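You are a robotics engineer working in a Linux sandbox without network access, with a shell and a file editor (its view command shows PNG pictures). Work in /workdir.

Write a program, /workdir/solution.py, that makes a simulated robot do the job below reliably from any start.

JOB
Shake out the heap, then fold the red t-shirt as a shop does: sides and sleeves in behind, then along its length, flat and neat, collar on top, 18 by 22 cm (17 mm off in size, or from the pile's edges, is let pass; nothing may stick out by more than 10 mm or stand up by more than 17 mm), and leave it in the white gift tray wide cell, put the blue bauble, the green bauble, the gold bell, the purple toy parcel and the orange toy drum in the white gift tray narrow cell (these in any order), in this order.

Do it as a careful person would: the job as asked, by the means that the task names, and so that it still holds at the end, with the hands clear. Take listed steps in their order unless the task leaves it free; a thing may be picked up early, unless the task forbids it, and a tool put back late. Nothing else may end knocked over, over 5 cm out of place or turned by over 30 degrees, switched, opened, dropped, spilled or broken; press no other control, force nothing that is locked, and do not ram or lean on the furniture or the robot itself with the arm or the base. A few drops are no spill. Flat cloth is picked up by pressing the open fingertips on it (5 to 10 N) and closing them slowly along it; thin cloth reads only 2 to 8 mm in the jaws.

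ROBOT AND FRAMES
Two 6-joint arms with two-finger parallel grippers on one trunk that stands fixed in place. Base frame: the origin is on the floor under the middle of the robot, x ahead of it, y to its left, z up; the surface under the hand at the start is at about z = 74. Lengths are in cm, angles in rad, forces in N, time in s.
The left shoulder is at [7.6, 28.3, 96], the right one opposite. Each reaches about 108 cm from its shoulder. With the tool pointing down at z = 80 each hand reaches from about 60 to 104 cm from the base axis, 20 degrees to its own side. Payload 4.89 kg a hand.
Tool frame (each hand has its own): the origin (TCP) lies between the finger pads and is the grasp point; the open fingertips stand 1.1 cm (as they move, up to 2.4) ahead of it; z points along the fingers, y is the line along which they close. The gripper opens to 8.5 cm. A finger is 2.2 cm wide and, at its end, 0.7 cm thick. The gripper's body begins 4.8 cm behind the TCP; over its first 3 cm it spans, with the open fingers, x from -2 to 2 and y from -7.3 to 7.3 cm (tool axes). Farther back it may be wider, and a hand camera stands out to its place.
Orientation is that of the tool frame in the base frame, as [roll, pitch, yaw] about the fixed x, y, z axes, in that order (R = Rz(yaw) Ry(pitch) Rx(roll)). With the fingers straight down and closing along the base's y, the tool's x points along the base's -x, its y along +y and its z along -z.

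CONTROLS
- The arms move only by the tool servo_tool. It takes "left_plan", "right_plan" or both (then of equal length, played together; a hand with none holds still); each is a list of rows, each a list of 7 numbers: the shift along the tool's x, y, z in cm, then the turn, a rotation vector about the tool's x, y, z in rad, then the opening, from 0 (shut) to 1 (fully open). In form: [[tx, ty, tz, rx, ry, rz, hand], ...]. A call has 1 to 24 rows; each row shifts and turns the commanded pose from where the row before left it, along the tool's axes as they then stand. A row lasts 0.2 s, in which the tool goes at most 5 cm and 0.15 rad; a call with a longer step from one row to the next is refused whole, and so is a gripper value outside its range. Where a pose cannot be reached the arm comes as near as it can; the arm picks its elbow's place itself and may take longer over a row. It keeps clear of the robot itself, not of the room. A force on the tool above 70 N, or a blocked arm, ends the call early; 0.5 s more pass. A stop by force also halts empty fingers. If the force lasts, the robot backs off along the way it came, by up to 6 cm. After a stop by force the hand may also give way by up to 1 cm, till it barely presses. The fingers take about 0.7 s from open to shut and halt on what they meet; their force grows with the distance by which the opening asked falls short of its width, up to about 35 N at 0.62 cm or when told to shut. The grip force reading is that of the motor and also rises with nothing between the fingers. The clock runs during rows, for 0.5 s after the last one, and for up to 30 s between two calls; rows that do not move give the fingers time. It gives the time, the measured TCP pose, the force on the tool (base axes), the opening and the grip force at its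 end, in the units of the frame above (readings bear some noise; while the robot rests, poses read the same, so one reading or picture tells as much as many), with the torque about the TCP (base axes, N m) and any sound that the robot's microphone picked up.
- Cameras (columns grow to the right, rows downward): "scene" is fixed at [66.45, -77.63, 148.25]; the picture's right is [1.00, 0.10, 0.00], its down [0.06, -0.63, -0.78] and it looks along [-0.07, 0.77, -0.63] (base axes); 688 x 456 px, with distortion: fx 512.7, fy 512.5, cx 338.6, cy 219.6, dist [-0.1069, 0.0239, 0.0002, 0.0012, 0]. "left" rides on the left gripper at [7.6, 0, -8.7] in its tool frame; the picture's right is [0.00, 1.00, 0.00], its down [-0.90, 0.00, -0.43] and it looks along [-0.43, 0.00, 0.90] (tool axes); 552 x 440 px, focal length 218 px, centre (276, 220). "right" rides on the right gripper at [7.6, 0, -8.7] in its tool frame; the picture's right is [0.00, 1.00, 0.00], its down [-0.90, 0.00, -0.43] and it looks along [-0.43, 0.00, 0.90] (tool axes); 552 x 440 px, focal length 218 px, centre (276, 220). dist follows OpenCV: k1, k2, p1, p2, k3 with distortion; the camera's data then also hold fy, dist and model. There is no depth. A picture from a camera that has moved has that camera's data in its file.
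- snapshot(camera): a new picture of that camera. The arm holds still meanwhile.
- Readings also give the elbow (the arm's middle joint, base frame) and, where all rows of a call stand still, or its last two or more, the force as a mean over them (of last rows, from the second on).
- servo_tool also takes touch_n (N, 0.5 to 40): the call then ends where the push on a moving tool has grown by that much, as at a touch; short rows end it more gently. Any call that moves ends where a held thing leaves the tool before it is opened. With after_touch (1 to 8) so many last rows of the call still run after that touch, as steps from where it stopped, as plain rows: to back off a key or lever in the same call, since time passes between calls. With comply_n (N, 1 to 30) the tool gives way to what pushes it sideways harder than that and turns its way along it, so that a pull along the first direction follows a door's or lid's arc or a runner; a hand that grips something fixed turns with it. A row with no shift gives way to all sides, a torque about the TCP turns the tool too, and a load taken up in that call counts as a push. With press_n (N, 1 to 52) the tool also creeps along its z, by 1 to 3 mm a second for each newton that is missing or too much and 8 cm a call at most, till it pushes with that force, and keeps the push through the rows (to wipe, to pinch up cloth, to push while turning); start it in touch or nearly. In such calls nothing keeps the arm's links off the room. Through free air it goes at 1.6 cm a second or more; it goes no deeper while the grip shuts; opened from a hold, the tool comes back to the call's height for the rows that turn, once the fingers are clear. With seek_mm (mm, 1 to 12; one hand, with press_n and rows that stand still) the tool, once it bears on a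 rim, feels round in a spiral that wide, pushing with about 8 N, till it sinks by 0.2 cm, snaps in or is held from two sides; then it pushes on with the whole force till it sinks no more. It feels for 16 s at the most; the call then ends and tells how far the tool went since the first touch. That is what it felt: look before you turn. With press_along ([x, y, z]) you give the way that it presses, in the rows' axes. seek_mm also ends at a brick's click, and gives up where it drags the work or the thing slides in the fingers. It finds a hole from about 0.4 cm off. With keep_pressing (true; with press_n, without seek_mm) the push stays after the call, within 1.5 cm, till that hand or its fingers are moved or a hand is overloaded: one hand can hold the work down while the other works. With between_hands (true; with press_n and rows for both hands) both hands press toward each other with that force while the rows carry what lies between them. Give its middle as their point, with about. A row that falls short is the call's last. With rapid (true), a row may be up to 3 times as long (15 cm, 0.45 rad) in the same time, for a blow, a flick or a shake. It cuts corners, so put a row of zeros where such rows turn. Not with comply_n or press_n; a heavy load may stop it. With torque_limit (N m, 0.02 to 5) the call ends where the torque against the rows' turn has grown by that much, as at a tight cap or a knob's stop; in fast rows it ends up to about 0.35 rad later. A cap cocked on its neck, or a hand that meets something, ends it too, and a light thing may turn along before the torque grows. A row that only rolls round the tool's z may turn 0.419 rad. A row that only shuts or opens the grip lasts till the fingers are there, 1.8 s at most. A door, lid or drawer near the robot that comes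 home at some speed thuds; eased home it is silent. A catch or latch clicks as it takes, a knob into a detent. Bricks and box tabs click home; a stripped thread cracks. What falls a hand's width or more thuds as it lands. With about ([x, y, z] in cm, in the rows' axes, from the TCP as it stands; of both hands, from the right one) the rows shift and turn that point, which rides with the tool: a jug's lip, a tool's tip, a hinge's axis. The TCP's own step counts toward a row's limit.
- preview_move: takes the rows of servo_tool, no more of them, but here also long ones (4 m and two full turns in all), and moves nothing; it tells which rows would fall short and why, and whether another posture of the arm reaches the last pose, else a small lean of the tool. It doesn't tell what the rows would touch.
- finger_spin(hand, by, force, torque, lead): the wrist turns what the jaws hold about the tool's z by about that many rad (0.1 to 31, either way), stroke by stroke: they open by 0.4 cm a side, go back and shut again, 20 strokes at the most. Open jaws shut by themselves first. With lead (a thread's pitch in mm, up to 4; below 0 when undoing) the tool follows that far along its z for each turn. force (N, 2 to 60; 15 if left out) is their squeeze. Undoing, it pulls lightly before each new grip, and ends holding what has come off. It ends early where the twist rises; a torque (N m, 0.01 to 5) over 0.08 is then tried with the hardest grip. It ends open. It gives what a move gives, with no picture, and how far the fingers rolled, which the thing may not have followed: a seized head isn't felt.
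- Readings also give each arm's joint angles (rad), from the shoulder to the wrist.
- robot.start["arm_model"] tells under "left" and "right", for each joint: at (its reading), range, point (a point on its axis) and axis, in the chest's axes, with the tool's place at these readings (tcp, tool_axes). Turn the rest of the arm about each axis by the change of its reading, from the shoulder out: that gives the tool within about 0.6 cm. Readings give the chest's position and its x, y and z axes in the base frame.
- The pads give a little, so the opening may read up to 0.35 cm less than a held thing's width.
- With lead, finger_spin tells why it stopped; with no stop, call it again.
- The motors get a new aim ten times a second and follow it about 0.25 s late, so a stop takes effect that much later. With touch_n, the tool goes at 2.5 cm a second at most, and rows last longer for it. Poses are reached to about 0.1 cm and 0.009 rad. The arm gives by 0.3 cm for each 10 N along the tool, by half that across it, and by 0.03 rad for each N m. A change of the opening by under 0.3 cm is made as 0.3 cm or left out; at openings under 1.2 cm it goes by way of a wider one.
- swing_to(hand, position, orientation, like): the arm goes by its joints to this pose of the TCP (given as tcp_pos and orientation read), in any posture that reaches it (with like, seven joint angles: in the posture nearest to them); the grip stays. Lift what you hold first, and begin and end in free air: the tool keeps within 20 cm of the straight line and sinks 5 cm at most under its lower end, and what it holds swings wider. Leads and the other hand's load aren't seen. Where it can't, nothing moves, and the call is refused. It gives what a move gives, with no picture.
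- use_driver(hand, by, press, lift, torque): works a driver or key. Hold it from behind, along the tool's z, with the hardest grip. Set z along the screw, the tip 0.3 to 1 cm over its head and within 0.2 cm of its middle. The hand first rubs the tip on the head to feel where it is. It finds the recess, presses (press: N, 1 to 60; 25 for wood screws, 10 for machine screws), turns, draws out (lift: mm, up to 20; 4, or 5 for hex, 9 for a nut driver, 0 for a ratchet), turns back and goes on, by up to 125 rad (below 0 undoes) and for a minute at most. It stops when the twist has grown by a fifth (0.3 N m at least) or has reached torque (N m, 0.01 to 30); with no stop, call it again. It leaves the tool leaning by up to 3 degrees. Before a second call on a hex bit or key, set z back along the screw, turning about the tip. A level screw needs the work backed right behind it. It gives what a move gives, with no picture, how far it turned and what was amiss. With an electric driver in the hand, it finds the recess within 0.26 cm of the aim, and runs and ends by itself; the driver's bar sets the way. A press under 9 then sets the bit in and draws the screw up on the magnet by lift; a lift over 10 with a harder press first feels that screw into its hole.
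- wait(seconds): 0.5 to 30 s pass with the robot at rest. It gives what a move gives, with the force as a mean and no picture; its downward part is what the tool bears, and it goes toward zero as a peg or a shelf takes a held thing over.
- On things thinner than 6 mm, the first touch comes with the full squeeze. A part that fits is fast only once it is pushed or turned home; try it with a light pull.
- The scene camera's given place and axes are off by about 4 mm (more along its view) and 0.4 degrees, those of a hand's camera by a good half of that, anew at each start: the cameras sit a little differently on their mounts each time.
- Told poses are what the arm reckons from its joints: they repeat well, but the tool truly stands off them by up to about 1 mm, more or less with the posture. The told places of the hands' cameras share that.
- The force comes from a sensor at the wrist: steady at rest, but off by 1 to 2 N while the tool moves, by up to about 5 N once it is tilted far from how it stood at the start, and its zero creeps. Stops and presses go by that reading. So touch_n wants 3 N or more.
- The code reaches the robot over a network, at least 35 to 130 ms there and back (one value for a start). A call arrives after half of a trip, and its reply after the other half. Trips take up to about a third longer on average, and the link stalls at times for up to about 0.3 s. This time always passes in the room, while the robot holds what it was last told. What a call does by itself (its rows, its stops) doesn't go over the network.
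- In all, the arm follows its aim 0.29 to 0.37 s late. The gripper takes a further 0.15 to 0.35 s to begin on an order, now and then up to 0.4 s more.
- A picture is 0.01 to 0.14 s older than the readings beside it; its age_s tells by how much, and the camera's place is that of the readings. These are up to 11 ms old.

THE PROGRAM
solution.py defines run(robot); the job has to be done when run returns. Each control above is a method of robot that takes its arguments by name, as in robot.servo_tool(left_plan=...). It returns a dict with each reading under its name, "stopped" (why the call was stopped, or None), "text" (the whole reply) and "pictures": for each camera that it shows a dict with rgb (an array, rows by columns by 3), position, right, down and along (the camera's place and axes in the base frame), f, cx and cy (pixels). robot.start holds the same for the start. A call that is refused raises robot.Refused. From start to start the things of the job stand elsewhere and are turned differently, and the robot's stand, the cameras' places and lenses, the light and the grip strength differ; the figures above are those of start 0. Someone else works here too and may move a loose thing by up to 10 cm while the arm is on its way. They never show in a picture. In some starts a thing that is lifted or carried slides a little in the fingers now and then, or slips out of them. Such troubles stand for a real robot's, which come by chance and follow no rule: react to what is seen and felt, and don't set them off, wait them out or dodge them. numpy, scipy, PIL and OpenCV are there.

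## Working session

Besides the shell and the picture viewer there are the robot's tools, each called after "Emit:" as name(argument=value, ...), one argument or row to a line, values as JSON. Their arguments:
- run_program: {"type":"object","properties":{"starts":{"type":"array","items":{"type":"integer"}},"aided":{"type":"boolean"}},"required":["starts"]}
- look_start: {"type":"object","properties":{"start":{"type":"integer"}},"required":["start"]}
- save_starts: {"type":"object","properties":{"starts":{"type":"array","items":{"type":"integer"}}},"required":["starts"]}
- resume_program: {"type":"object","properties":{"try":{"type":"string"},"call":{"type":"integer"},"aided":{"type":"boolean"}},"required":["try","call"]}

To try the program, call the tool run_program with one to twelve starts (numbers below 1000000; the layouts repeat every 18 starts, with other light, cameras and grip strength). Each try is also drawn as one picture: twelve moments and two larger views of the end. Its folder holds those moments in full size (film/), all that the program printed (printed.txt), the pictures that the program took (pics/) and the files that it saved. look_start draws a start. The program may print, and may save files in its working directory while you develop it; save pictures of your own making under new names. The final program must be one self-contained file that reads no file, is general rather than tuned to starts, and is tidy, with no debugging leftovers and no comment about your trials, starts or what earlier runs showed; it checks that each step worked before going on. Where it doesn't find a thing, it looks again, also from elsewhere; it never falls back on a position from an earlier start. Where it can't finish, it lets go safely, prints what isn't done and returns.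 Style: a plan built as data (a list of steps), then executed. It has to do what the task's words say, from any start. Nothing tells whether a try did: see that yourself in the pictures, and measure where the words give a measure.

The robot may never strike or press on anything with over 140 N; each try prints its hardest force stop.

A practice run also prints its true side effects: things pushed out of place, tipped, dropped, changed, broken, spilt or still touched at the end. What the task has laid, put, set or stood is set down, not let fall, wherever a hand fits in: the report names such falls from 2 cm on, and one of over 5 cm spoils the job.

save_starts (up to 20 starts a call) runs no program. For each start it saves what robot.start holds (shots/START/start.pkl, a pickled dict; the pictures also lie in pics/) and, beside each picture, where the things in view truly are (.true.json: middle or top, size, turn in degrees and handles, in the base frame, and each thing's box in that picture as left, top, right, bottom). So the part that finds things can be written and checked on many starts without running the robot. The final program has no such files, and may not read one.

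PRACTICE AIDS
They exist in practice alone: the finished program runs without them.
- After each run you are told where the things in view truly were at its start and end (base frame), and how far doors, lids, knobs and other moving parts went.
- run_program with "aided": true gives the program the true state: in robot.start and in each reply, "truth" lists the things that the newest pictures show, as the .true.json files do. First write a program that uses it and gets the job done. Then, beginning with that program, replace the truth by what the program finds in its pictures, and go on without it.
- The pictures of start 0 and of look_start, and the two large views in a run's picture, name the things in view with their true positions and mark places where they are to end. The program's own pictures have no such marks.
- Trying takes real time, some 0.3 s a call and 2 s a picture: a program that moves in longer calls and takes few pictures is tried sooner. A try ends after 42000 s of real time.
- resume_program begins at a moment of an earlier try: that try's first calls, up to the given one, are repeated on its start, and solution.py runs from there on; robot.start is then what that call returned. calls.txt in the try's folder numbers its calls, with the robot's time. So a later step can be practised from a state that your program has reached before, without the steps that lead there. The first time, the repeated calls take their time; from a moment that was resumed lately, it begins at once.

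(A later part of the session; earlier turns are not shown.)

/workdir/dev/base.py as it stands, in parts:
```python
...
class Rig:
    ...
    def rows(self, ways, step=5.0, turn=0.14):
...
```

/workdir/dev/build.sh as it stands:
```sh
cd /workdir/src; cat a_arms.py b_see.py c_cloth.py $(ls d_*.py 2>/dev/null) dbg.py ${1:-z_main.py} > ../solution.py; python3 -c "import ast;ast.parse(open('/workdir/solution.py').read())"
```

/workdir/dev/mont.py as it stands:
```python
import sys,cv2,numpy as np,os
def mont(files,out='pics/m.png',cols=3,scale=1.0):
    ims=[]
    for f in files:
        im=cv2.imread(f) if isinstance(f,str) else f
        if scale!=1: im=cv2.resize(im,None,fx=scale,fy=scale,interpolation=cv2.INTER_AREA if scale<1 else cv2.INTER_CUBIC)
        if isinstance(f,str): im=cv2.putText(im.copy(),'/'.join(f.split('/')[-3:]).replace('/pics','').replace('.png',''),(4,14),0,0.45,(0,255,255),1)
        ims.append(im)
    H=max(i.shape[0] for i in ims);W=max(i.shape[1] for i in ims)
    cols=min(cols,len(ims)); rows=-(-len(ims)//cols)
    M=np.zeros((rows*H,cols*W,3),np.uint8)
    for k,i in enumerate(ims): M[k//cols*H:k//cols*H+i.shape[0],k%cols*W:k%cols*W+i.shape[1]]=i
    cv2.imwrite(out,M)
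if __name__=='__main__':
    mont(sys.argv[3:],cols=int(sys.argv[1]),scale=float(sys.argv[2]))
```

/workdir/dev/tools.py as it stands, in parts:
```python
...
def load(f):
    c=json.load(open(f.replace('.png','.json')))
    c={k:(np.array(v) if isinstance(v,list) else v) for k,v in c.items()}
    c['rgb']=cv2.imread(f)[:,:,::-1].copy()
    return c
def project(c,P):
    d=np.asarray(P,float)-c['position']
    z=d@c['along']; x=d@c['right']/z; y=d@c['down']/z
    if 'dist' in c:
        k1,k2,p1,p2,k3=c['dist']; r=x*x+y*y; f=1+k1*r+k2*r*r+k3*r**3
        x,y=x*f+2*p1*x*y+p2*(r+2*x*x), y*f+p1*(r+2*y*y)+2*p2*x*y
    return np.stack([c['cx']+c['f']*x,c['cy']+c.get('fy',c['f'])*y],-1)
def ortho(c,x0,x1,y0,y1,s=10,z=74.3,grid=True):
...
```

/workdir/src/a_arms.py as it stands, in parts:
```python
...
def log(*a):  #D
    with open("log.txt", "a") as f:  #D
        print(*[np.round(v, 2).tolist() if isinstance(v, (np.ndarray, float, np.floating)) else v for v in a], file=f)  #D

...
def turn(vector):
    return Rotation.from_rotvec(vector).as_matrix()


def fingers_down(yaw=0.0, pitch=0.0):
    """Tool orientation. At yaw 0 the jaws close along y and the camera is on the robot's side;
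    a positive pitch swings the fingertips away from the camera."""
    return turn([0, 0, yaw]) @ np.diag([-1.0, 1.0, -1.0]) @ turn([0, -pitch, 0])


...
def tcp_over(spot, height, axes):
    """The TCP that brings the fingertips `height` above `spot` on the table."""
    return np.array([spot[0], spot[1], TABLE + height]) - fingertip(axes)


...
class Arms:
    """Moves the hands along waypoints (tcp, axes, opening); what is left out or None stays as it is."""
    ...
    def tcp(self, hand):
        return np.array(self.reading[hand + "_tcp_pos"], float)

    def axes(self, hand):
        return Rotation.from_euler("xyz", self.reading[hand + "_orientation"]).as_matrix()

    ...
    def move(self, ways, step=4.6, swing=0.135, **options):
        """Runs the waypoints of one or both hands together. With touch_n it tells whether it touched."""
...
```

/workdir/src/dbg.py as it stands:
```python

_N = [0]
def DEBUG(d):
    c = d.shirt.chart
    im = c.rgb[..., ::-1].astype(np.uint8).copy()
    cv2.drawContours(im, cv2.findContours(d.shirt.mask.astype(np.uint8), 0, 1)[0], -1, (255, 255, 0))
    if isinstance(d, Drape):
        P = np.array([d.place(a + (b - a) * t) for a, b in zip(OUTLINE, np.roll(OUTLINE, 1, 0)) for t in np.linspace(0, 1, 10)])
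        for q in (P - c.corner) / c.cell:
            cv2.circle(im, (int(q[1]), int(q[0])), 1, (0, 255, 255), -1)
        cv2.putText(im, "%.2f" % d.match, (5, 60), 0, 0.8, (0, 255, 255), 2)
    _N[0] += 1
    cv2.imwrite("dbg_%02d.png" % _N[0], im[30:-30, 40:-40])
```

View /workdir/pics/m.png

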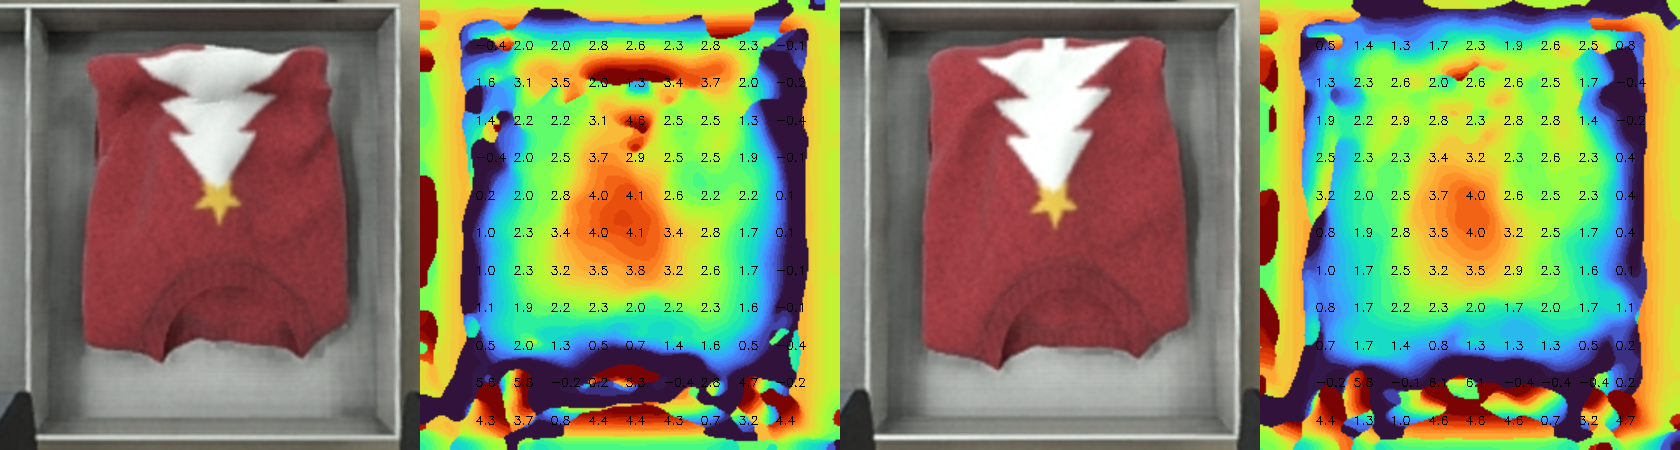

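```bash
cd /workdir; ls -d runs/* | tail -3; ls src; grep -n "INSET, PITCH" src/x_hang.py; grep -hE "SHORT|TROUBLE|STOP" runs/018_start{5,8,10,11,15,17}/log.txt | cut -c1-170 | head -50
```

```text
runs/020_start12
runs/021_start12
runs/022_start12
a_arms.py
b_see.py
c_cloth.py
dbg.py
x_hang.py
z_main.py
2:INSET, PITCH, TWISTS, TWIST, BITE, PAT = 4.3, 0.4, (), 0.0, 7.0, True
   SHORT left [29.96, -5.01, 82.43] [30.2, -5.0, 77.3] clock: 86.3
TROUBLE the left hand stopped 5 cm short
   SHORT left [25.99, -4.04, 114.42] [59.0, -4.0, 77.3] clock: 135.8
TROUBLE the left hand stopped 50 cm short
   SHORT right [32.34, -39.35, 80.08] [29.1, -39.09, 77.3] clock: 221.1
TROUBLE the right hand stopped 4 cm short
   STOP stopped in row 19 (right hand): the held thing left the tool; the commanded pose is now the measured one
TROUBLE the right hand lost what it held
   SHORT left [26.03, -4.06, 114.44] [59.0, -4.0, 77.3] clock: 376.1
TROUBLE the left hand stopped 50 cm short
   SHORT right [31.22, -51.41, 78.97] [29.1, -51.15, 77.3] clock: 460.3
TROUBLE the right hand stopped 3 cm short
   SHORT left [32.22, -8.28, 79.98] [29.1, -8.42, 77.3] clock: 542.9
TROUBLE the left hand stopped 4 cm short
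   SHORT right [31.85, -48.35, 79.72] [29.1, -48.2, 77.3] clock: 626.2
TROUBLE the right hand stopped 4 cm short
   STOP stopped in row 15 (left hand): the held thing left the tool; the commanded pose is now the measured one
TROUBLE the left hand lost what it held
END TROUBLE the shirt would not lie flat
   SHORT left [26.43, -3.17, 114.41] [59.4, -3.2, 77.3] clock: 42.4
TROUBLE the left hand stopped 50 cm short
   STOP stopped in row 15 (right hand): the force on the tool passed its limit at 109 N (the readings are from after the stop); the commanded pose is now the measured one
   SHORT right [47.01, 4.91, 80.32] [46.6, 4.6, 77.3] clock: 58.3
TROUBLE the right hand stopped 3 cm short
   SHORT right [32.3, -44.95, 79.75] [29.5, -45.02, 77.3] clock: 130.6
TROUBLE the right hand stopped 4 cm short
   SHORT right [30.82, -52.21, 78.51] [29.5, -51.97, 77.3] clock: 223.5
TROUBLE the right hand stopped 2 cm short
   STOP stopped in row 1 (right hand): the held thing left the tool; the commanded pose is now the measured one
   SHORT right [32.33, -40.09, 79.85] [29.5, -39.9, 77.3] clock: 308.3
TROUBLE the right hand stopped 4 cm short
   SHORT left [42.93, -29.41, 86.5] [41.6, -39.4, 77.3] clock: 423.4
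TROUBLE the left hand stopped 14 cm short
   STOP stopped in row 13 (left hand): the held thing left the tool; the commanded pose is now the measured one
TROUBLE the left hand lost what it held
END TROUBLE the shirt would not lie flat
   STOP stopped in row 4 (left hand): the held thing left the tool; the commanded pose is now the measured one
TROUBLE the left hand lost what it held
   SHORT left [42.92, -22.34, 88.21] [41.0, -37.0, 77.3] clock: 228.0
TROUBLE the left hand stopped 18 cm short
END TROUBLE the shirt would not lie flat
   SHORT left [27.89, -17.97, 115.41] [59.2, -18.0, 77.3] clock: 50.4
TROUBLE the left hand stopped 49 cm short
   SHORT left [27.95, -18.0, 119.07] [44.99, -12.45, 124.4] clock: 51.5
   SHORT left [27.97, -18.03, 119.36] [45.0, -12.49, 124.4] clock: 52.5
   SHORT left [28.33, -17.24, 115.6] [59.2, -18.0, 77.3] clock: 101.0
TROUBLE the left hand stopped 49 cm short
   SHORT left [28.38, -17.29, 120.2] [44.9, -8.93, 124.4] clock: 102.2
   SHORT left [28.29, -17.26, 120.6] [44.94, -8.94, 124.4] clock: 103.1
   SHORT left [27.67, -17.98, 115.27] [59.2, -18.0, 77.3] clock: 153.1
```

```bash
cd /workdir; cat > src/x_prev.py <<'E'

import re
def rows_for(arms, hand, poses):
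    here = (arms.tcp(hand), arms.axes(hand)); rows = []
    for p in poses:
        rows.append([*map(float, here[1].T @ (p[0] - here[0])), *map(float, Rotation.from_matrix(here[1].T @ p[1]).as_rotvec()), 0.3]); here = p
    return rows
def run(robot):
    arms = Arms(robot)
    first = True
    xs = np.arange(50, 18, -2.0)
    for hand, other, park in (("left", "right", (60, -70, 110)), ("right", "left", (60, 70, 110))):
        arms.move({other: [(park, fingers_down())], hand: [((60, -10, 110), fingers_down())]})
        sgn = -1 if hand == "left" else 1
        for yaw in (0, sgn * np.pi / 2):
            for h in (0, 15, 40):
                for lean in (0, 0.3, 0.6):
                    out = []
                    for y in (-65, -55, -45, -35, -25, -15, -5, 5):
                        R = turn([0, lean, 0]) @ fingers_down(yaw)
                        r = robot.preview_move(**{hand + "_plan": rows_for(arms, hand, [(tcp_over((x, y), h, R), R) for x in xs])})
                        t = r["text"]
                        if first and "short" in t: log(t[:900]); first = False
                        m = re.search(r"row (\d+): ([^;]*);", t)
                        why = "" if not m else "B" if "body" in m[2] else "O" if "other arm" in m[2] else "S" if "itself" in m[2] else "?"
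                        if why == "?": log("   ", m[2][:80]) if not getattr(run, m[2][:25], 0) else 0; setattr(run, m[2][:25], 1)
                        out.append("%2d%1s" % (xs[int(m[1]) - 1], why) if m else " - ")
                    log(hand, "yaw %.1f h %2d lean %.1f" % (yaw, h, lean), *out)
E
bash dev/build.sh x_prev.py
```

```text
(no output)
```

Emit:
run_program(
  starts=[5],
)

```text
start 5: the program ran to its end; ended at 22 s after 290 calls; force stops 0; side effects: none; picture: runs/023_start5/film.png
truly, at the start (base frame, cm): white gift tray wide cell top [51.0, 23.6, 74.4], turned -90.0 degrees; red t-shirt middle [44.0, -20.9, 77.6], its own corners (two of the hem, then the upper outer ends) [[50.2, -20.4, 74.1], [44.9, -20.9, 74.1], [40.3, -11.2, 74.1], [48.4, -27.7, 74.1]], the middle of its top edge [37.4, -19.4, 75.0], 18% lying open; blue bauble middle [31.0, 13.6, 76.5], turned -84.0 degrees; white gift tray narrow cell top [51.0, 8.6, 74.4], turned -90.0 degrees; green bauble middle [31.6, 7.6, 76.5], turned -84.0 degrees; gold bell middle [30.4, 19.6, 75.9], turned -84.0 degrees; purple toy parcel middle [29.8, 25.5, 75.8], turned -78.0 degrees; orange toy drum middle [29.3, 31.5, 75.7], turned -84.0 degrees; white gift tray middle [51.0, 20.5, 76.0], turned -90.0 degrees; trimmings card middle [30.4, 19.6, 74.4], turned -84.0 degrees; checked tea towel middle [84.7, 12.1, 76.9], its own corners [[76.0, 22.6, 76.1], [83.7, 21.5, 74.1], [90.7, 1.6, 74.2], [78.9, 17.1, 80.3]], 16% lying open
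truly, at the end (base frame, cm): white gift tray wide cell top [51.0, 23.6, 74.4], turned -90.0 degrees; red t-shirt middle [44.0, -20.9, 77.6], its own corners (two of the hem, then the upper outer ends) [[50.2, -20.4, 74.1], [44.9, -20.9, 74.1], [40.3, -11.2, 74.1], [48.4, -27.7, 74.1]], the middle of its top edge [37.4, -19.4, 75.0], 18% lying open; blue bauble middle [31.0, 13.6, 76.5], turned -84.0 degrees; white gift tray narrow cell top [51.0, 8.6, 74.4], turned -90.0 degrees; green bauble middle [31.6, 7.6, 76.5], turned -84.0 degrees; gold bell middle [30.4, 19.6, 75.9], turned -84.0 degrees; purple toy parcel middle [29.8, 25.5, 75.8], turned -78.0 degrees; orange toy drum middle [29.3, 31.5, 75.7], turned -84.0 degrees
```

```bash
cd /workdir; r=$(ls -d runs/* | tail -1); cut -c1-700 $r/log.txt
```

```text
left hand would fall short: row 1, 2, 3, 4, 5, 6, 7, 8, 9, 10, 11, 12, 13, 14, 15, 16 (row 1: joint 3 at its end (1 is at the shoulder); short by 39.7 cm and 0.0 rad; no clear posture reaches the last pose from here)
    joint 3 at its end (1 is at the shoulder)
left yaw 0.0 h  0 lean 0.0 50? 50? 50? 30O 24O  -   -   - 
left yaw 0.0 h  0 lean 0.3 50? 50? 50? 26O 22O  -   -   - 
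left yaw 0.0 h  0 lean 0.6 50? 50? 50? 50? 20O  -   -   - 
left yaw 0.0 h 15 lean 0.0 50? 50? 50? 32O 30O  -   -   - 
left yaw 0.0 h 15 lean 0.3 50? 50? 50? 50? 26O  -   -   - 
left yaw 0.0 h 15 lean 0.6 50? 50? 50? 50? 22O  -   -   - 
left yaw 0.0 h 40 lean 0.0 50? 50? 50? 50? 50?  -   -   - 
left yaw 0.0 h 40 lean 0.3 50? 50? 50? 50? 50?  -   -   - 
left yaw 0.0 h 40 lean 0.6 50? 50? 50? 50? 50? 50?  -   - 
left yaw -1.6 h  0 lean 0.0 50? 50? 50? 30O 24O 22B 22B 22B
left yaw -1.6 h  0 lean 0.3 50? 50? 50? 50? 20B 20B 20B 20B
left yaw -1.6 h  0 lean 0.6 50? 50? 50? 50?  -   -   -   - 
left yaw -1.6 h 15 lean 0.0 50? 50? 50? 30O 28O  -   -   - 
left yaw -1.6 h 15 lean 0.3 50? 50? 50? 50? 26O  -   -   - 
left yaw -1.6 h 15 lean 0.6 50? 50? 50? 50? 22O  -   -   - 
left yaw -1.6 h 40 lean 0.0 50? 50? 50? 50? 50?  -   -   - 
left yaw -1.6 h 40 lean 0.3 50? 50? 50? 50? 50?  -   -   - 
left yaw -1.6 h 40 lean 0.6 50? 50? 50? 50? 50? 50?  -   - 
right yaw 0.0 h  0 lean 0.0 20B 30B 32B 32B 26B  -   -   - 
right yaw 0.0 h  0 lean 0.3  -  22B 26B 24B  -   -   -   - 
right yaw 0.0 h  0 lean 0.6  -   -   -   -   -   -   -   - 
right yaw 0.0 h 15 lean 0.0  -  22B 26B 24B  -   -   -   - 
right yaw 0.0 h 15 lean 0.3  -   -  22B  -   -   -   -   - 
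right yaw 0.0 h 15 lean 0.6  -   -   -   -   -   -   -   - 
right yaw 0.0 h 40 lean 0.0  -   -  22B  -   -   -   -   - 
right yaw 0.0 h 40 lean 0.3  -   -   -   -   -   -   -   - 
right yaw 0.0 h 40 lean 0.6  -   -   -   -   -   -   -   - 
right yaw 1.6 h  0 lean 0.0 20B 30B 32B 32B 26B 22B 22B 22B
right yaw 1.6 h  0 lean 0.3  -  22B 24B 24B 20B 20B 20B 20B
right yaw 1.6 h  0 lean 0.6  -   -   -   -   -   -   -   - 
    joint 6 at its end (1 is at the shoulder)
right yaw 1.6 h 15 lean 0.0 20? 20? 26B 24B  -   -   -   - 
right yaw 1.6 h 15 lean 0.3  -   -  20B 22B  -   -   -   - 
right yaw 1.6 h 15 lean 0.6  -   -   -   -   -   -   -   - 
right yaw 1.6 h 40 lean 0.0 20? 20? 22B  -   -   -   -   - 
right yaw 1.6 h 40 lean 0.3  -   -   -   -   -   -   -   - 
right yaw 1.6 h 40 lean 0.6  -   -   -   -   -   -   -   - 
```

```bash
cd /workdir; for s in 0 1 3 5 8 10 11 12 13 14 15 17; do echo "== $s $(grep '^mat' runs/018_start$s/log.txt | tail -1)"; grep -E "^(round|drape|TROUBLE|lay len)" runs/018_start$s/log.txt | sed -E "s/^round (None|hem|sleeves) .*/\1/; s/drape apart ([0-9]+)[0-9.]* match ([0-9.]+) \[.*\] flat (T|F)[a-z]* motif ([0-9]+)[0-9.]* (.*)/(ap\1 m\2 \3 p\4 \5)/; s/TROUBLE the (l|r)[a-z]* hand (stopped|lost).*/!\1-\2/; s/lay len ([0-9.]+) collar err ([0-9.]+) widths ([0-9.]+) ([0-9.]+).*/L\1,\2,\3,\4/; s/'//g; s/sleeves/sl/g; s/None/HEAP/" | tr '\n' ' '; echo; done
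```

```text
== 0 mat 31.6 76.0 -55.6 1.8 True
HEAP (ap48 m0.94 F p0 [hem, sl]) sl (ap44 m0.95 F p0 [hem, sl]) hem (ap31 m0.94 T p0 [hem, sl]) sl (ap39 m0.93 F p33 [hem, sl]) hem (ap31 m0.93 T p65 [hem, sl]) L41.66,0.21,31.5,31.7 
== 1 mat 31.6 77.4 -60.8 -3.2 True
HEAP (ap42 m0.95 F p0 [sl]) sl (ap49 m0.93 F p0 [hem, sl]) sl !r-lost HEAP (ap47 m0.91 F p0 [sl]) sl (ap48 m0.94 F p0 [hem, sl]) sl (ap48 m0.95 F p6 [hem, sl]) hem (ap32 m0.93 T p63 [hem, sl]) L41.69,0.37,31.6,29.4 
== 3 mat 41.5 84.5 -56.1 1.1 True
HEAP (ap49 m0.95 F p0 [hem, sl]) sl (ap45 m0.92 F p0 [hem, sl]) hem (ap30 m0.95 T p0 [hem, sl]) sl (ap40 m0.96 F p38 [hem, sl]) hem (ap31 m0.92 T p66 [hem, sl]) L42.73,0.18,31.8,31.6 
== 5 mat 26.6 70.4 -55.8 1.0 True
HEAP (ap45 m0.94 F p0 [sl]) sl (ap50 m0.95 F p0 [hem, sl]) sl !l-stopped HEAP !l-stopped HEAP (ap42 m0.87 F p3 [sl]) sl !r-stopped HEAP !r-lost HEAP (ap35 m0.83 F p0 [hem]) HEAP !l-stopped HEAP (ap40 m0.95 F p0 [hem, sl]) sl !r-stopped HEAP (ap43 m0.94 F p0 [hem]) hem !l-stopped HEAP (ap45 m0.95 F p0 [sl]) sl !r-stopped HEAP !l-lost 
== 8 mat 31.2 69.8 -55.4 1.8 True
HEAP !l-stopped HEAP !r-stopped HEAP (ap53 m0.94 F p0 [sl]) sl !r-stopped HEAP (ap50 m0.93 F p0 [sl]) sl !r-stopped HEAP (ap41 m0.89 F p0 [sl]) sl !r-stopped HEAP (ap44 m0.81 F p5 []) HEAP (ap42 m0.93 F p0 [hem]) hem !l-stopped HEAP (ap46 m0.73 F p0 []) HEAP (ap44 m0.76 F p0 []) HEAP (ap40 m0.89 F p0 []) HEAP (ap39 m0.87 F p21 [sl]) sl !l-lost 
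== 10 mat 31.6 77.8 -50.6 6.6 True
HEAP (ap51 m0.94 F p0 [sl]) sl (ap49 m0.93 F p0 [hem, sl]) sl (ap48 m0.95 F p2 [hem, sl]) hem !l-lost HEAP (ap37 m0.89 F p55 [hem, sl]) hem (ap41 m0.94 F p58 [hem]) hem !l-stopped HEAP (ap49 m0.82 F p0 []) HEAP (ap45 m0.94 F p2 []) HEAP (ap37 m0.77 F p3 [sl]) HEAP (ap39 m0.77 F p0 [sl]) HEAP (ap50 m0.93 F p53 [sl]) sl (ap27 m0.76 F p38 [hem, sl]) HEAP (ap49 m0.87 F p6 []) HEAP (ap46 m0.82 F p33 []) HEAP (ap44 m0.69 F p17 []) 
== 11 mat 26.6 70.8 -70.4 -13.0 True
HEAP !l-stopped HEAP !l-stopped HEAP !l-stopped HEAP TROUBLE the fingers closed without cloth HEAP !r-stopped HEAP !r-stopped HEAP (ap35 m0.8 F p0 [hem]) HEAP !l-stopped HEAP !l-stopped HEAP !r-stopped HEAP !r-stopped HEAP !l-stopped HEAP !l-stopped HEAP !l-stopped HEAP !l-stopped HEAP !r-stopped 
== 12 mat 41.3 85.5 -55.7 1.7 True
HEAP (ap48 m0.93 F p0 [sl]) sl (ap51 m0.94 F p0 [hem, sl]) sl (ap47 m0.96 F p19 [hem, sl]) hem (ap32 m0.94 T p67 [hem, sl]) L43.4,0.33,31.7,31.3 
== 13 mat 41.1 82.7 -70.8 -13.6 True
HEAP (ap39 m0.93 F p36 [hem, sl]) hem (ap33 m0.92 T p64 [hem, sl]) L41.31,0.38,32.0,30.7 
== 14 mat 36.6 78.2 -61.0 -3.6 True
HEAP (ap51 m0.93 F p0 [sl]) sl (ap49 m0.95 F p0 [hem, sl]) sl (ap46 m0.95 F p8 [hem, sl]) hem (ap32 m0.95 T p66 [hem, sl]) L42.38,0.29,31.6,31.4 
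== 15 mat 26.6 69.0 -70.4 -13.4 True
HEAP !l-stopped HEAP !l-stopped HEAP !l-stopped HEAP !l-stopped HEAP !r-stopped HEAP !r-stopped HEAP !l-stopped HEAP !l-stopped HEAP TROUBLE no red shirt in view HEAP TROUBLE no red shirt in view HEAP TROUBLE no red shirt in view HEAP TROUBLE no red shirt in view HEAP TROUBLE no red shirt in view HEAP TROUBLE no red shirt in view HEAP TROUBLE no red shirt in view HEAP TROUBLE no red shirt in view 
== 17 mat 42.1 82.9 -65.5 -8.5 True
HEAP (ap51 m0.94 F p0 [sl]) sl (ap48 m0.94 F p0 [hem, sl]) sl (ap46 m0.92 F p0 [hem, sl]) hem !r-lost HEAP TROUBLE no red shirt in view HEAP (ap41 m0.8 F p17 []) HEAP (ap44 m0.86 F p9 []) HEAP (ap35 m0.85 F p55 [sl]) sl (ap36 m0.91 T p64 [hem, sl]) L41.25,0.79,31.2,29.4 hem (ap30 m0.89 T p65 [hem, sl]) L40.0,0.48,30.7,30.8 hem (ap31 m0.89 F p65 [sl]) sl TROUBLE no cloth to pinch where a corner should be HEAP (ap50 m0.93 F p59 [sl]) sl (ap49 m0.94 F p58 [hem, sl]) hem (ap31 m0.93 T p64 [hem, sl]) L41.76,0.25,31.5,31.8 
```

```bash
cd /workdir; python3 - <<'E'
import sys,glob; sys.path.insert(0,'dev')
from tools import *
ims=[]
for s,n in ((0,5),(3,5),(12,4),(14,4),(13,2),(1,6),(10,14),(17,8)):
    for f in sorted(glob.glob(f'runs/018_start{s}/dbg_*.png'))[:n]:
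        im=cv2.imread(f); cv2.putText(im,f"{s}.{f[-6:-4]}",(200,25),0,0.9,(255,255,255),2); ims.append(im)
mont(ims,out='pics/m.png',cols=8,scale=0.62)
E
```

```text
(no output)
```

View /workdir/pics/m.png

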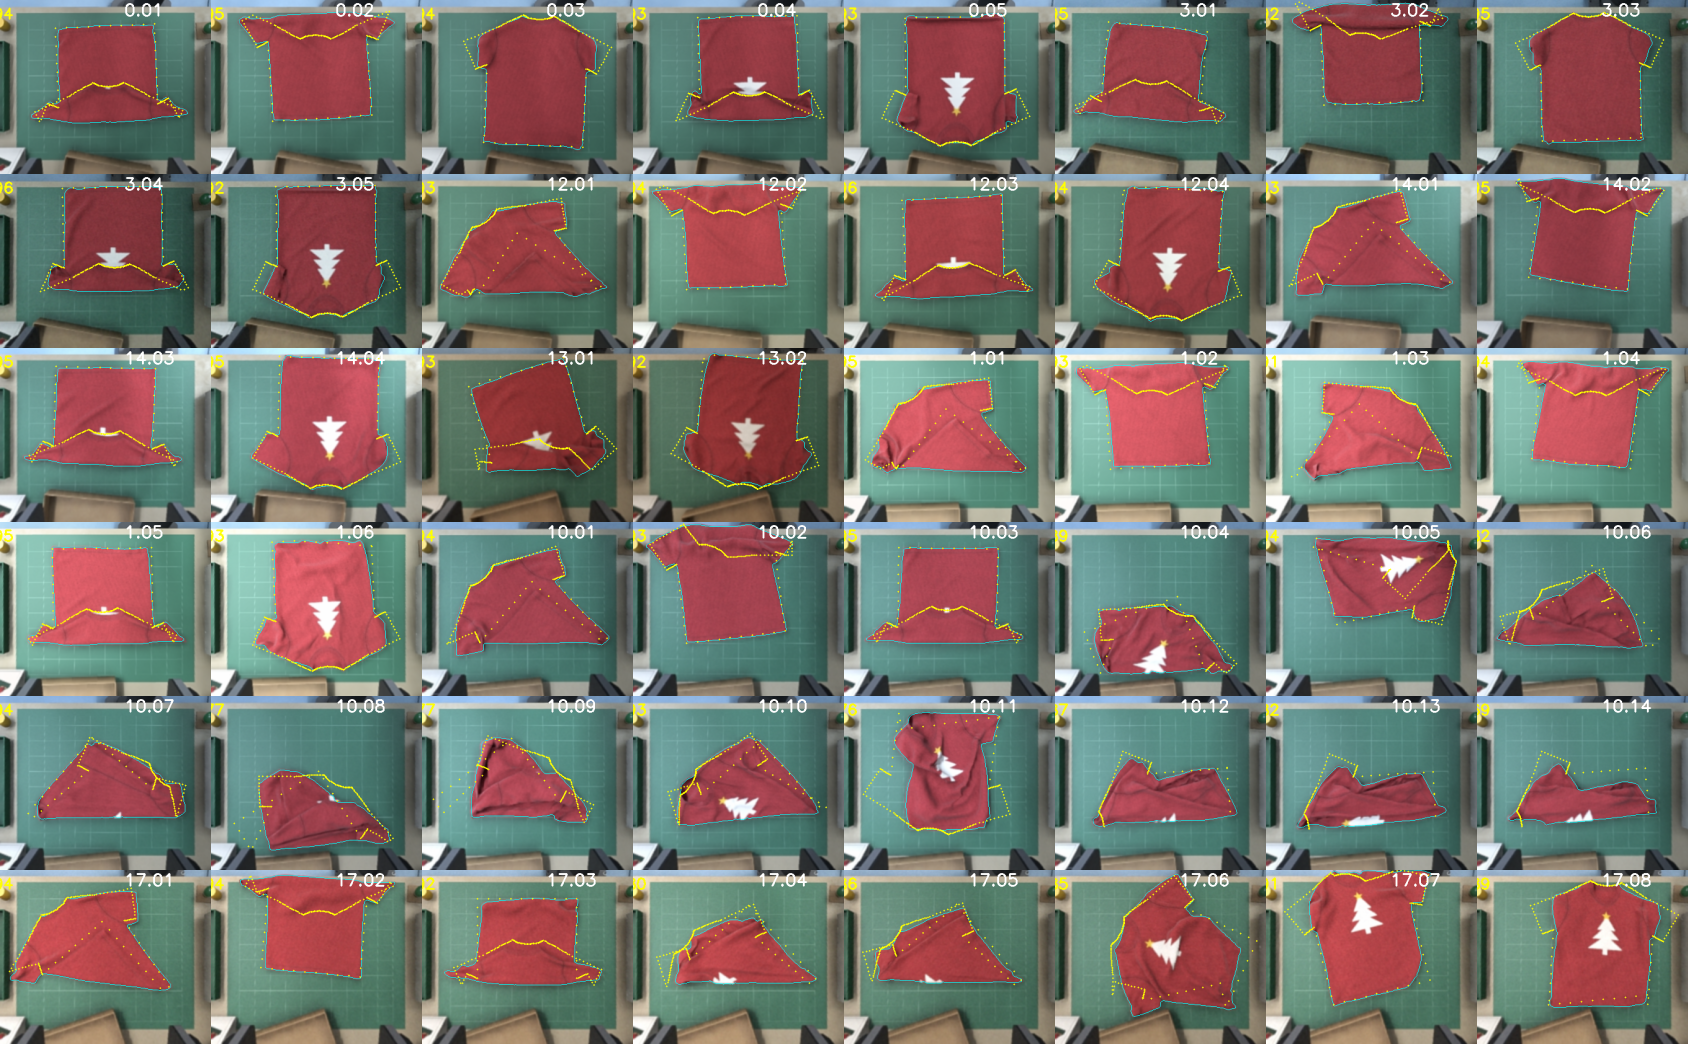

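```bash
cd /workdir; python3 - <<'E'
import sys,glob,json; sys.path.insert(0,'dev')
from tools import *
T={0:(56,20.5),2:(56,20.5),8:(56,20.5),9:(56,20.5),1:(56,15.5),4:(56,15.5),6:(56,15.5),3:(66,20.5),12:(66,20.5),5:(51,20.5),7:(51,20.5),10:(56,25.5),11:(51,5.5),15:(51,5.5),13:(66,5.5),14:(61,15.5),16:(56,10.5),17:(66,10.5)}
ims=[]
for s in range(18):
    c=load(f'shots/{s}/pics/000_scene.png'); tx,ty=T[s]
    fs=sorted(glob.glob(f'runs/018_start{s}/pics/*right.png'))
    if fs: c=load(fs[1])
    im=ortho(c,tx-30,tx+30,ty-88,ty-8,3.6,74.1); cv2.putText(im,str(s),(30,40),0,0.9,(255,255,255),2); ims.append(im)
    t=[x for x in json.load(open(f'shots/{s}/pics/000_scene.true.json'))['things'] if 'carton' in x['name']]
    if t: t=t[0]; print(s,np.round(np.array(t['centre'][:2])-(tx-24.5,ty-47.3),1),t['size'],t['yaw'],end=' | ')
mont(ims,out='pics/m.png',cols=6)
E
```

```text
7 [53.9 -0.8] [27.0, 17.0, 5.0] -81.0 | 11 [54.8 -2.7] [27.0, 17.0, 5.0] -100.0 | 15 [52.  -7.5] [27.0, 17.0, 5.0] -91.0 | 16 [52.1 -8.7] [27.0, 17.0, 5.0] -74.0 | 
```

View /workdir/pics/m.png

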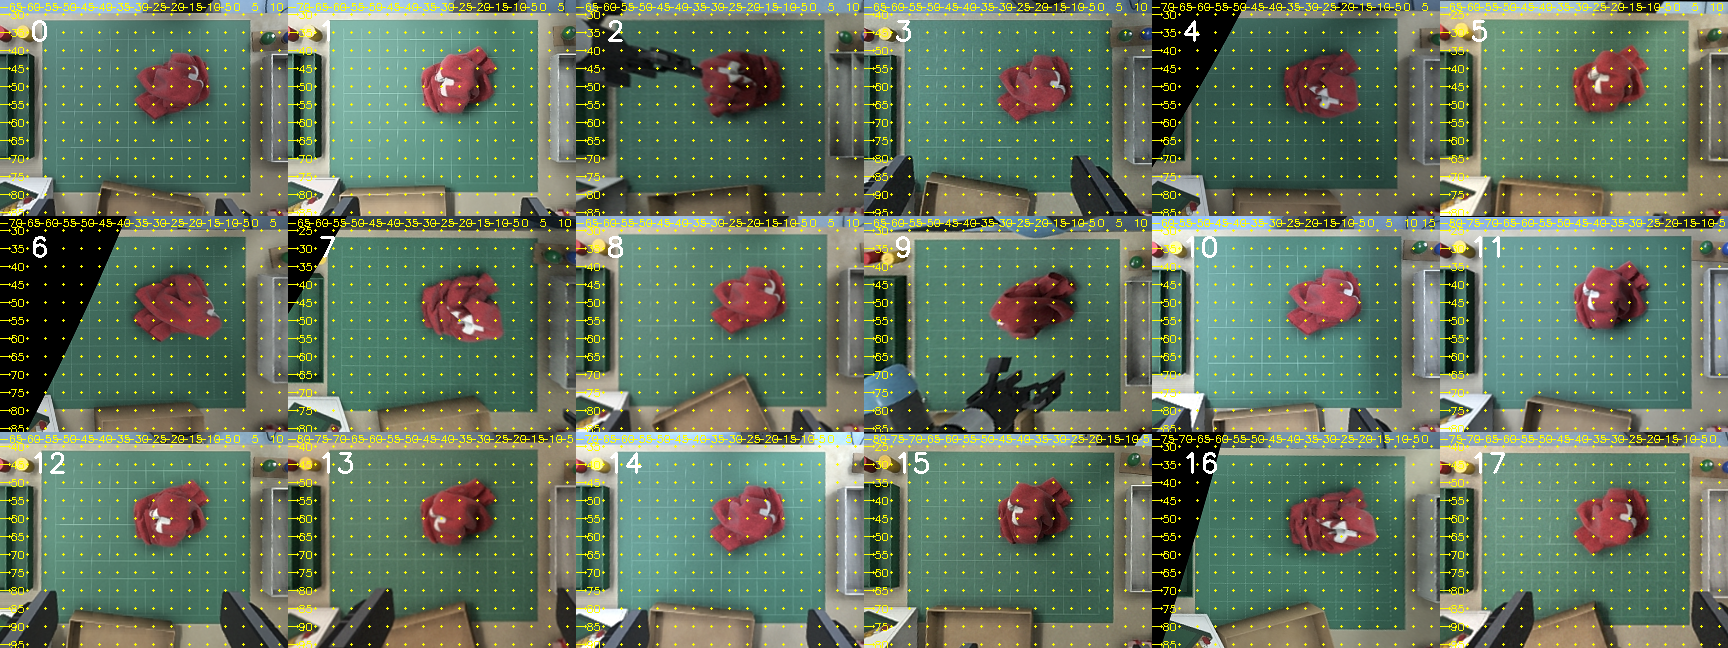

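```bash
cd /workdir; python3 - <<'E'
import sys,glob,json; sys.path.insert(0,'dev')
from tools import *
T={0:(56,20.5),2:(56,20.5),8:(56,20.5),9:(56,20.5),1:(56,15.5),4:(56,15.5),6:(56,15.5),3:(66,20.5),12:(66,20.5),5:(51,20.5),7:(51,20.5),10:(56,25.5),11:(51,5.5),15:(51,5.5),13:(66,5.5),14:(61,15.5),16:(56,10.5),17:(66,10.5)}
open('dev/T.py','w').write('T='+repr(T))
ims=[]
for s in (0,1,3,5,8,10,11,12,13,14,15,17):
    fs=sorted(glob.glob(f'runs/018_start{s}/pics/*left.png'))
    c=load(fs[-1] if s in (0,1,3,12,13,14) else fs[1]); tx,ty=T[s]
    ims.append(ortho(c,tx-26,tx-10,ty-20,ty+20,11,76.3,False))
mont(ims,out='pics/m.png',cols=4)
E
```

```text
(no output)
```

View /workdir/pics/m.png

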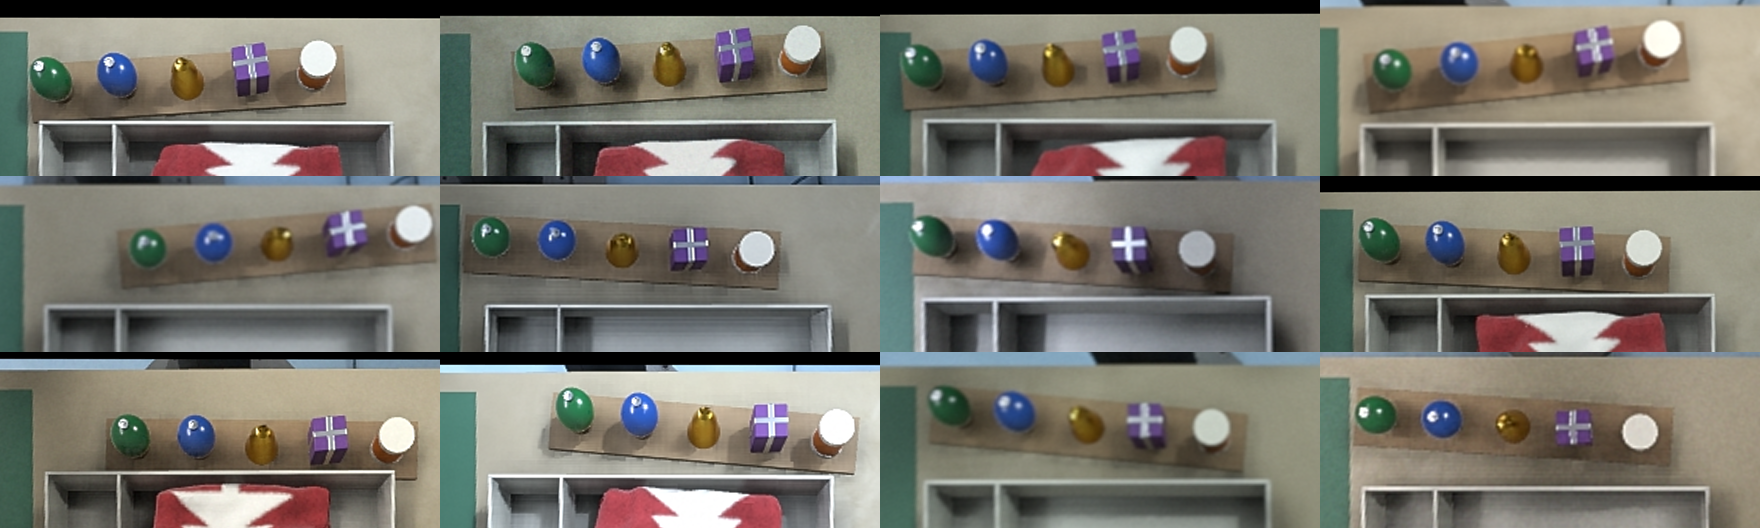

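```bash
cd /workdir; ls shots | wc -l; cat > dev/cols.py <<'E'
import sys,glob,json; sys.path.insert(0,'/workdir/dev')
from tools import *
from T import T
names=['green bauble','blue bauble','gold bell','purple toy parcel','orange toy drum']
def truth(s):
    d={}
    for f in glob.glob(f'/workdir/shots/{s%18}/pics/*.true.json'):
        for t in json.load(open(f))['things']: d[t['name']]=t
    return d
def pictures():
    for f in sorted(glob.glob('/workdir/shots/*/pics/000_[lr]*.png')): yield int(f.split('/')[-3]),f
    for d in sorted(glob.glob('/workdir/runs/018_start*')):
        s=int(d.split('start')[-1]); fs=sorted(glob.glob(d+'/pics/*left.png'))
        yield s,fs[1]
        if s in (0,1,3,12,13,14): yield s,fs[-1]
if __name__=='__main__':
    S={}
    for s,f in pictures():
        c=load(f); tr=truth(s); hsv=cv2.cvtColor(cv2.GaussianBlur(c['rgb'].astype(np.float32)/255,(0,0),0.7),cv2.COLOR_RGB2HSV)
        P={n:np.array(tr[n]['centre']) for n in names if n in tr}
        if 'gold bell' in P and 'blue bauble' in P: P['card']=(P['gold bell']+P['blue bauble'])/2*(1,1,0)+(1.9,0,74.4)
        tx,ty=T[s%18]; P['mat']=np.array([tx-22,ty-22,74]); P['table']=np.array([tx-25,ty+20,74]); P['tray']=np.array([tx+12,ty-12,74.4])
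        for n,p in P.items():
            p=p.copy(); v=c['position']-p; hv=v[:2]/np.linalg.norm(v[:2])
            if 'drum' in n:
                if np.linalg.norm(v[:2])/v[2]<0.3: continue
                p[:2]+=1.5*hv
            if 'parcel' in n: p+=(0.9,0.9,1.4)
            if 'bauble' in n: p[2]-=0.7
            u=project(c,p)
            if not(5<u[0]<547 and 5<u[1]<240): continue
            x,y=u.astype(int); S.setdefault(n,[]).append(np.median(hsv[y-1:y+2,x-1:x+2].reshape(-1,3),0))
    np.set_printoptions(precision=2,suppress=True,linewidth=200)
    for n,v in S.items():
        v=np.array(v); print(n,len(v),'H',np.percentile(v[:,0],[0,8,50,92,100]).round(),'S',np.percentile(v[:,1],[0,8,50,92,100]),'V',np.percentile(v[:,2],[0,50,100]))
E
python3 dev/cols.py
```

```text
18
tray 31 H [ 37.  42. 157. 211. 221.] S [0.01 0.02 0.07 0.1  0.12] V [0.25 0.42 0.57]
green bauble 32 H [129. 137. 144. 149. 165.] S [0.23 0.35 0.53 0.59 0.65] V [0.24 0.32 0.58]
blue bauble 36 H [218. 220. 222. 224. 226.] S [0.27 0.5  0.66 0.74 0.75] V [0.3  0.5  0.95]
gold bell 37 H [36. 39. 43. 46. 47.] S [0.6  0.73 0.76 0.83 0.89] V [0.3  0.43 0.64]
purple toy parcel 31 H [254. 259. 265. 275. 277.] S [0.17 0.31 0.44 0.5  0.52] V [0.33 0.56 0.8 ]
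orange toy drum 24 H [21. 22. 25. 27. 33.] S [0.12 0.29 0.52 0.8  0.85] V [0.19 0.37 0.81]
card 40 H [27. 31. 34. 39. 42.] S [0.17 0.2  0.28 0.36 0.37] V [0.27 0.39 0.57]
mat 28 H [144. 149. 162. 168. 175.] S [0.27 0.28 0.35 0.39 0.41] V [0.3  0.46 0.63]
table 22 H [40. 41. 55. 69. 73.] S [0.06 0.06 0.11 0.21 0.22] V [0.51 0.61 0.88]
```

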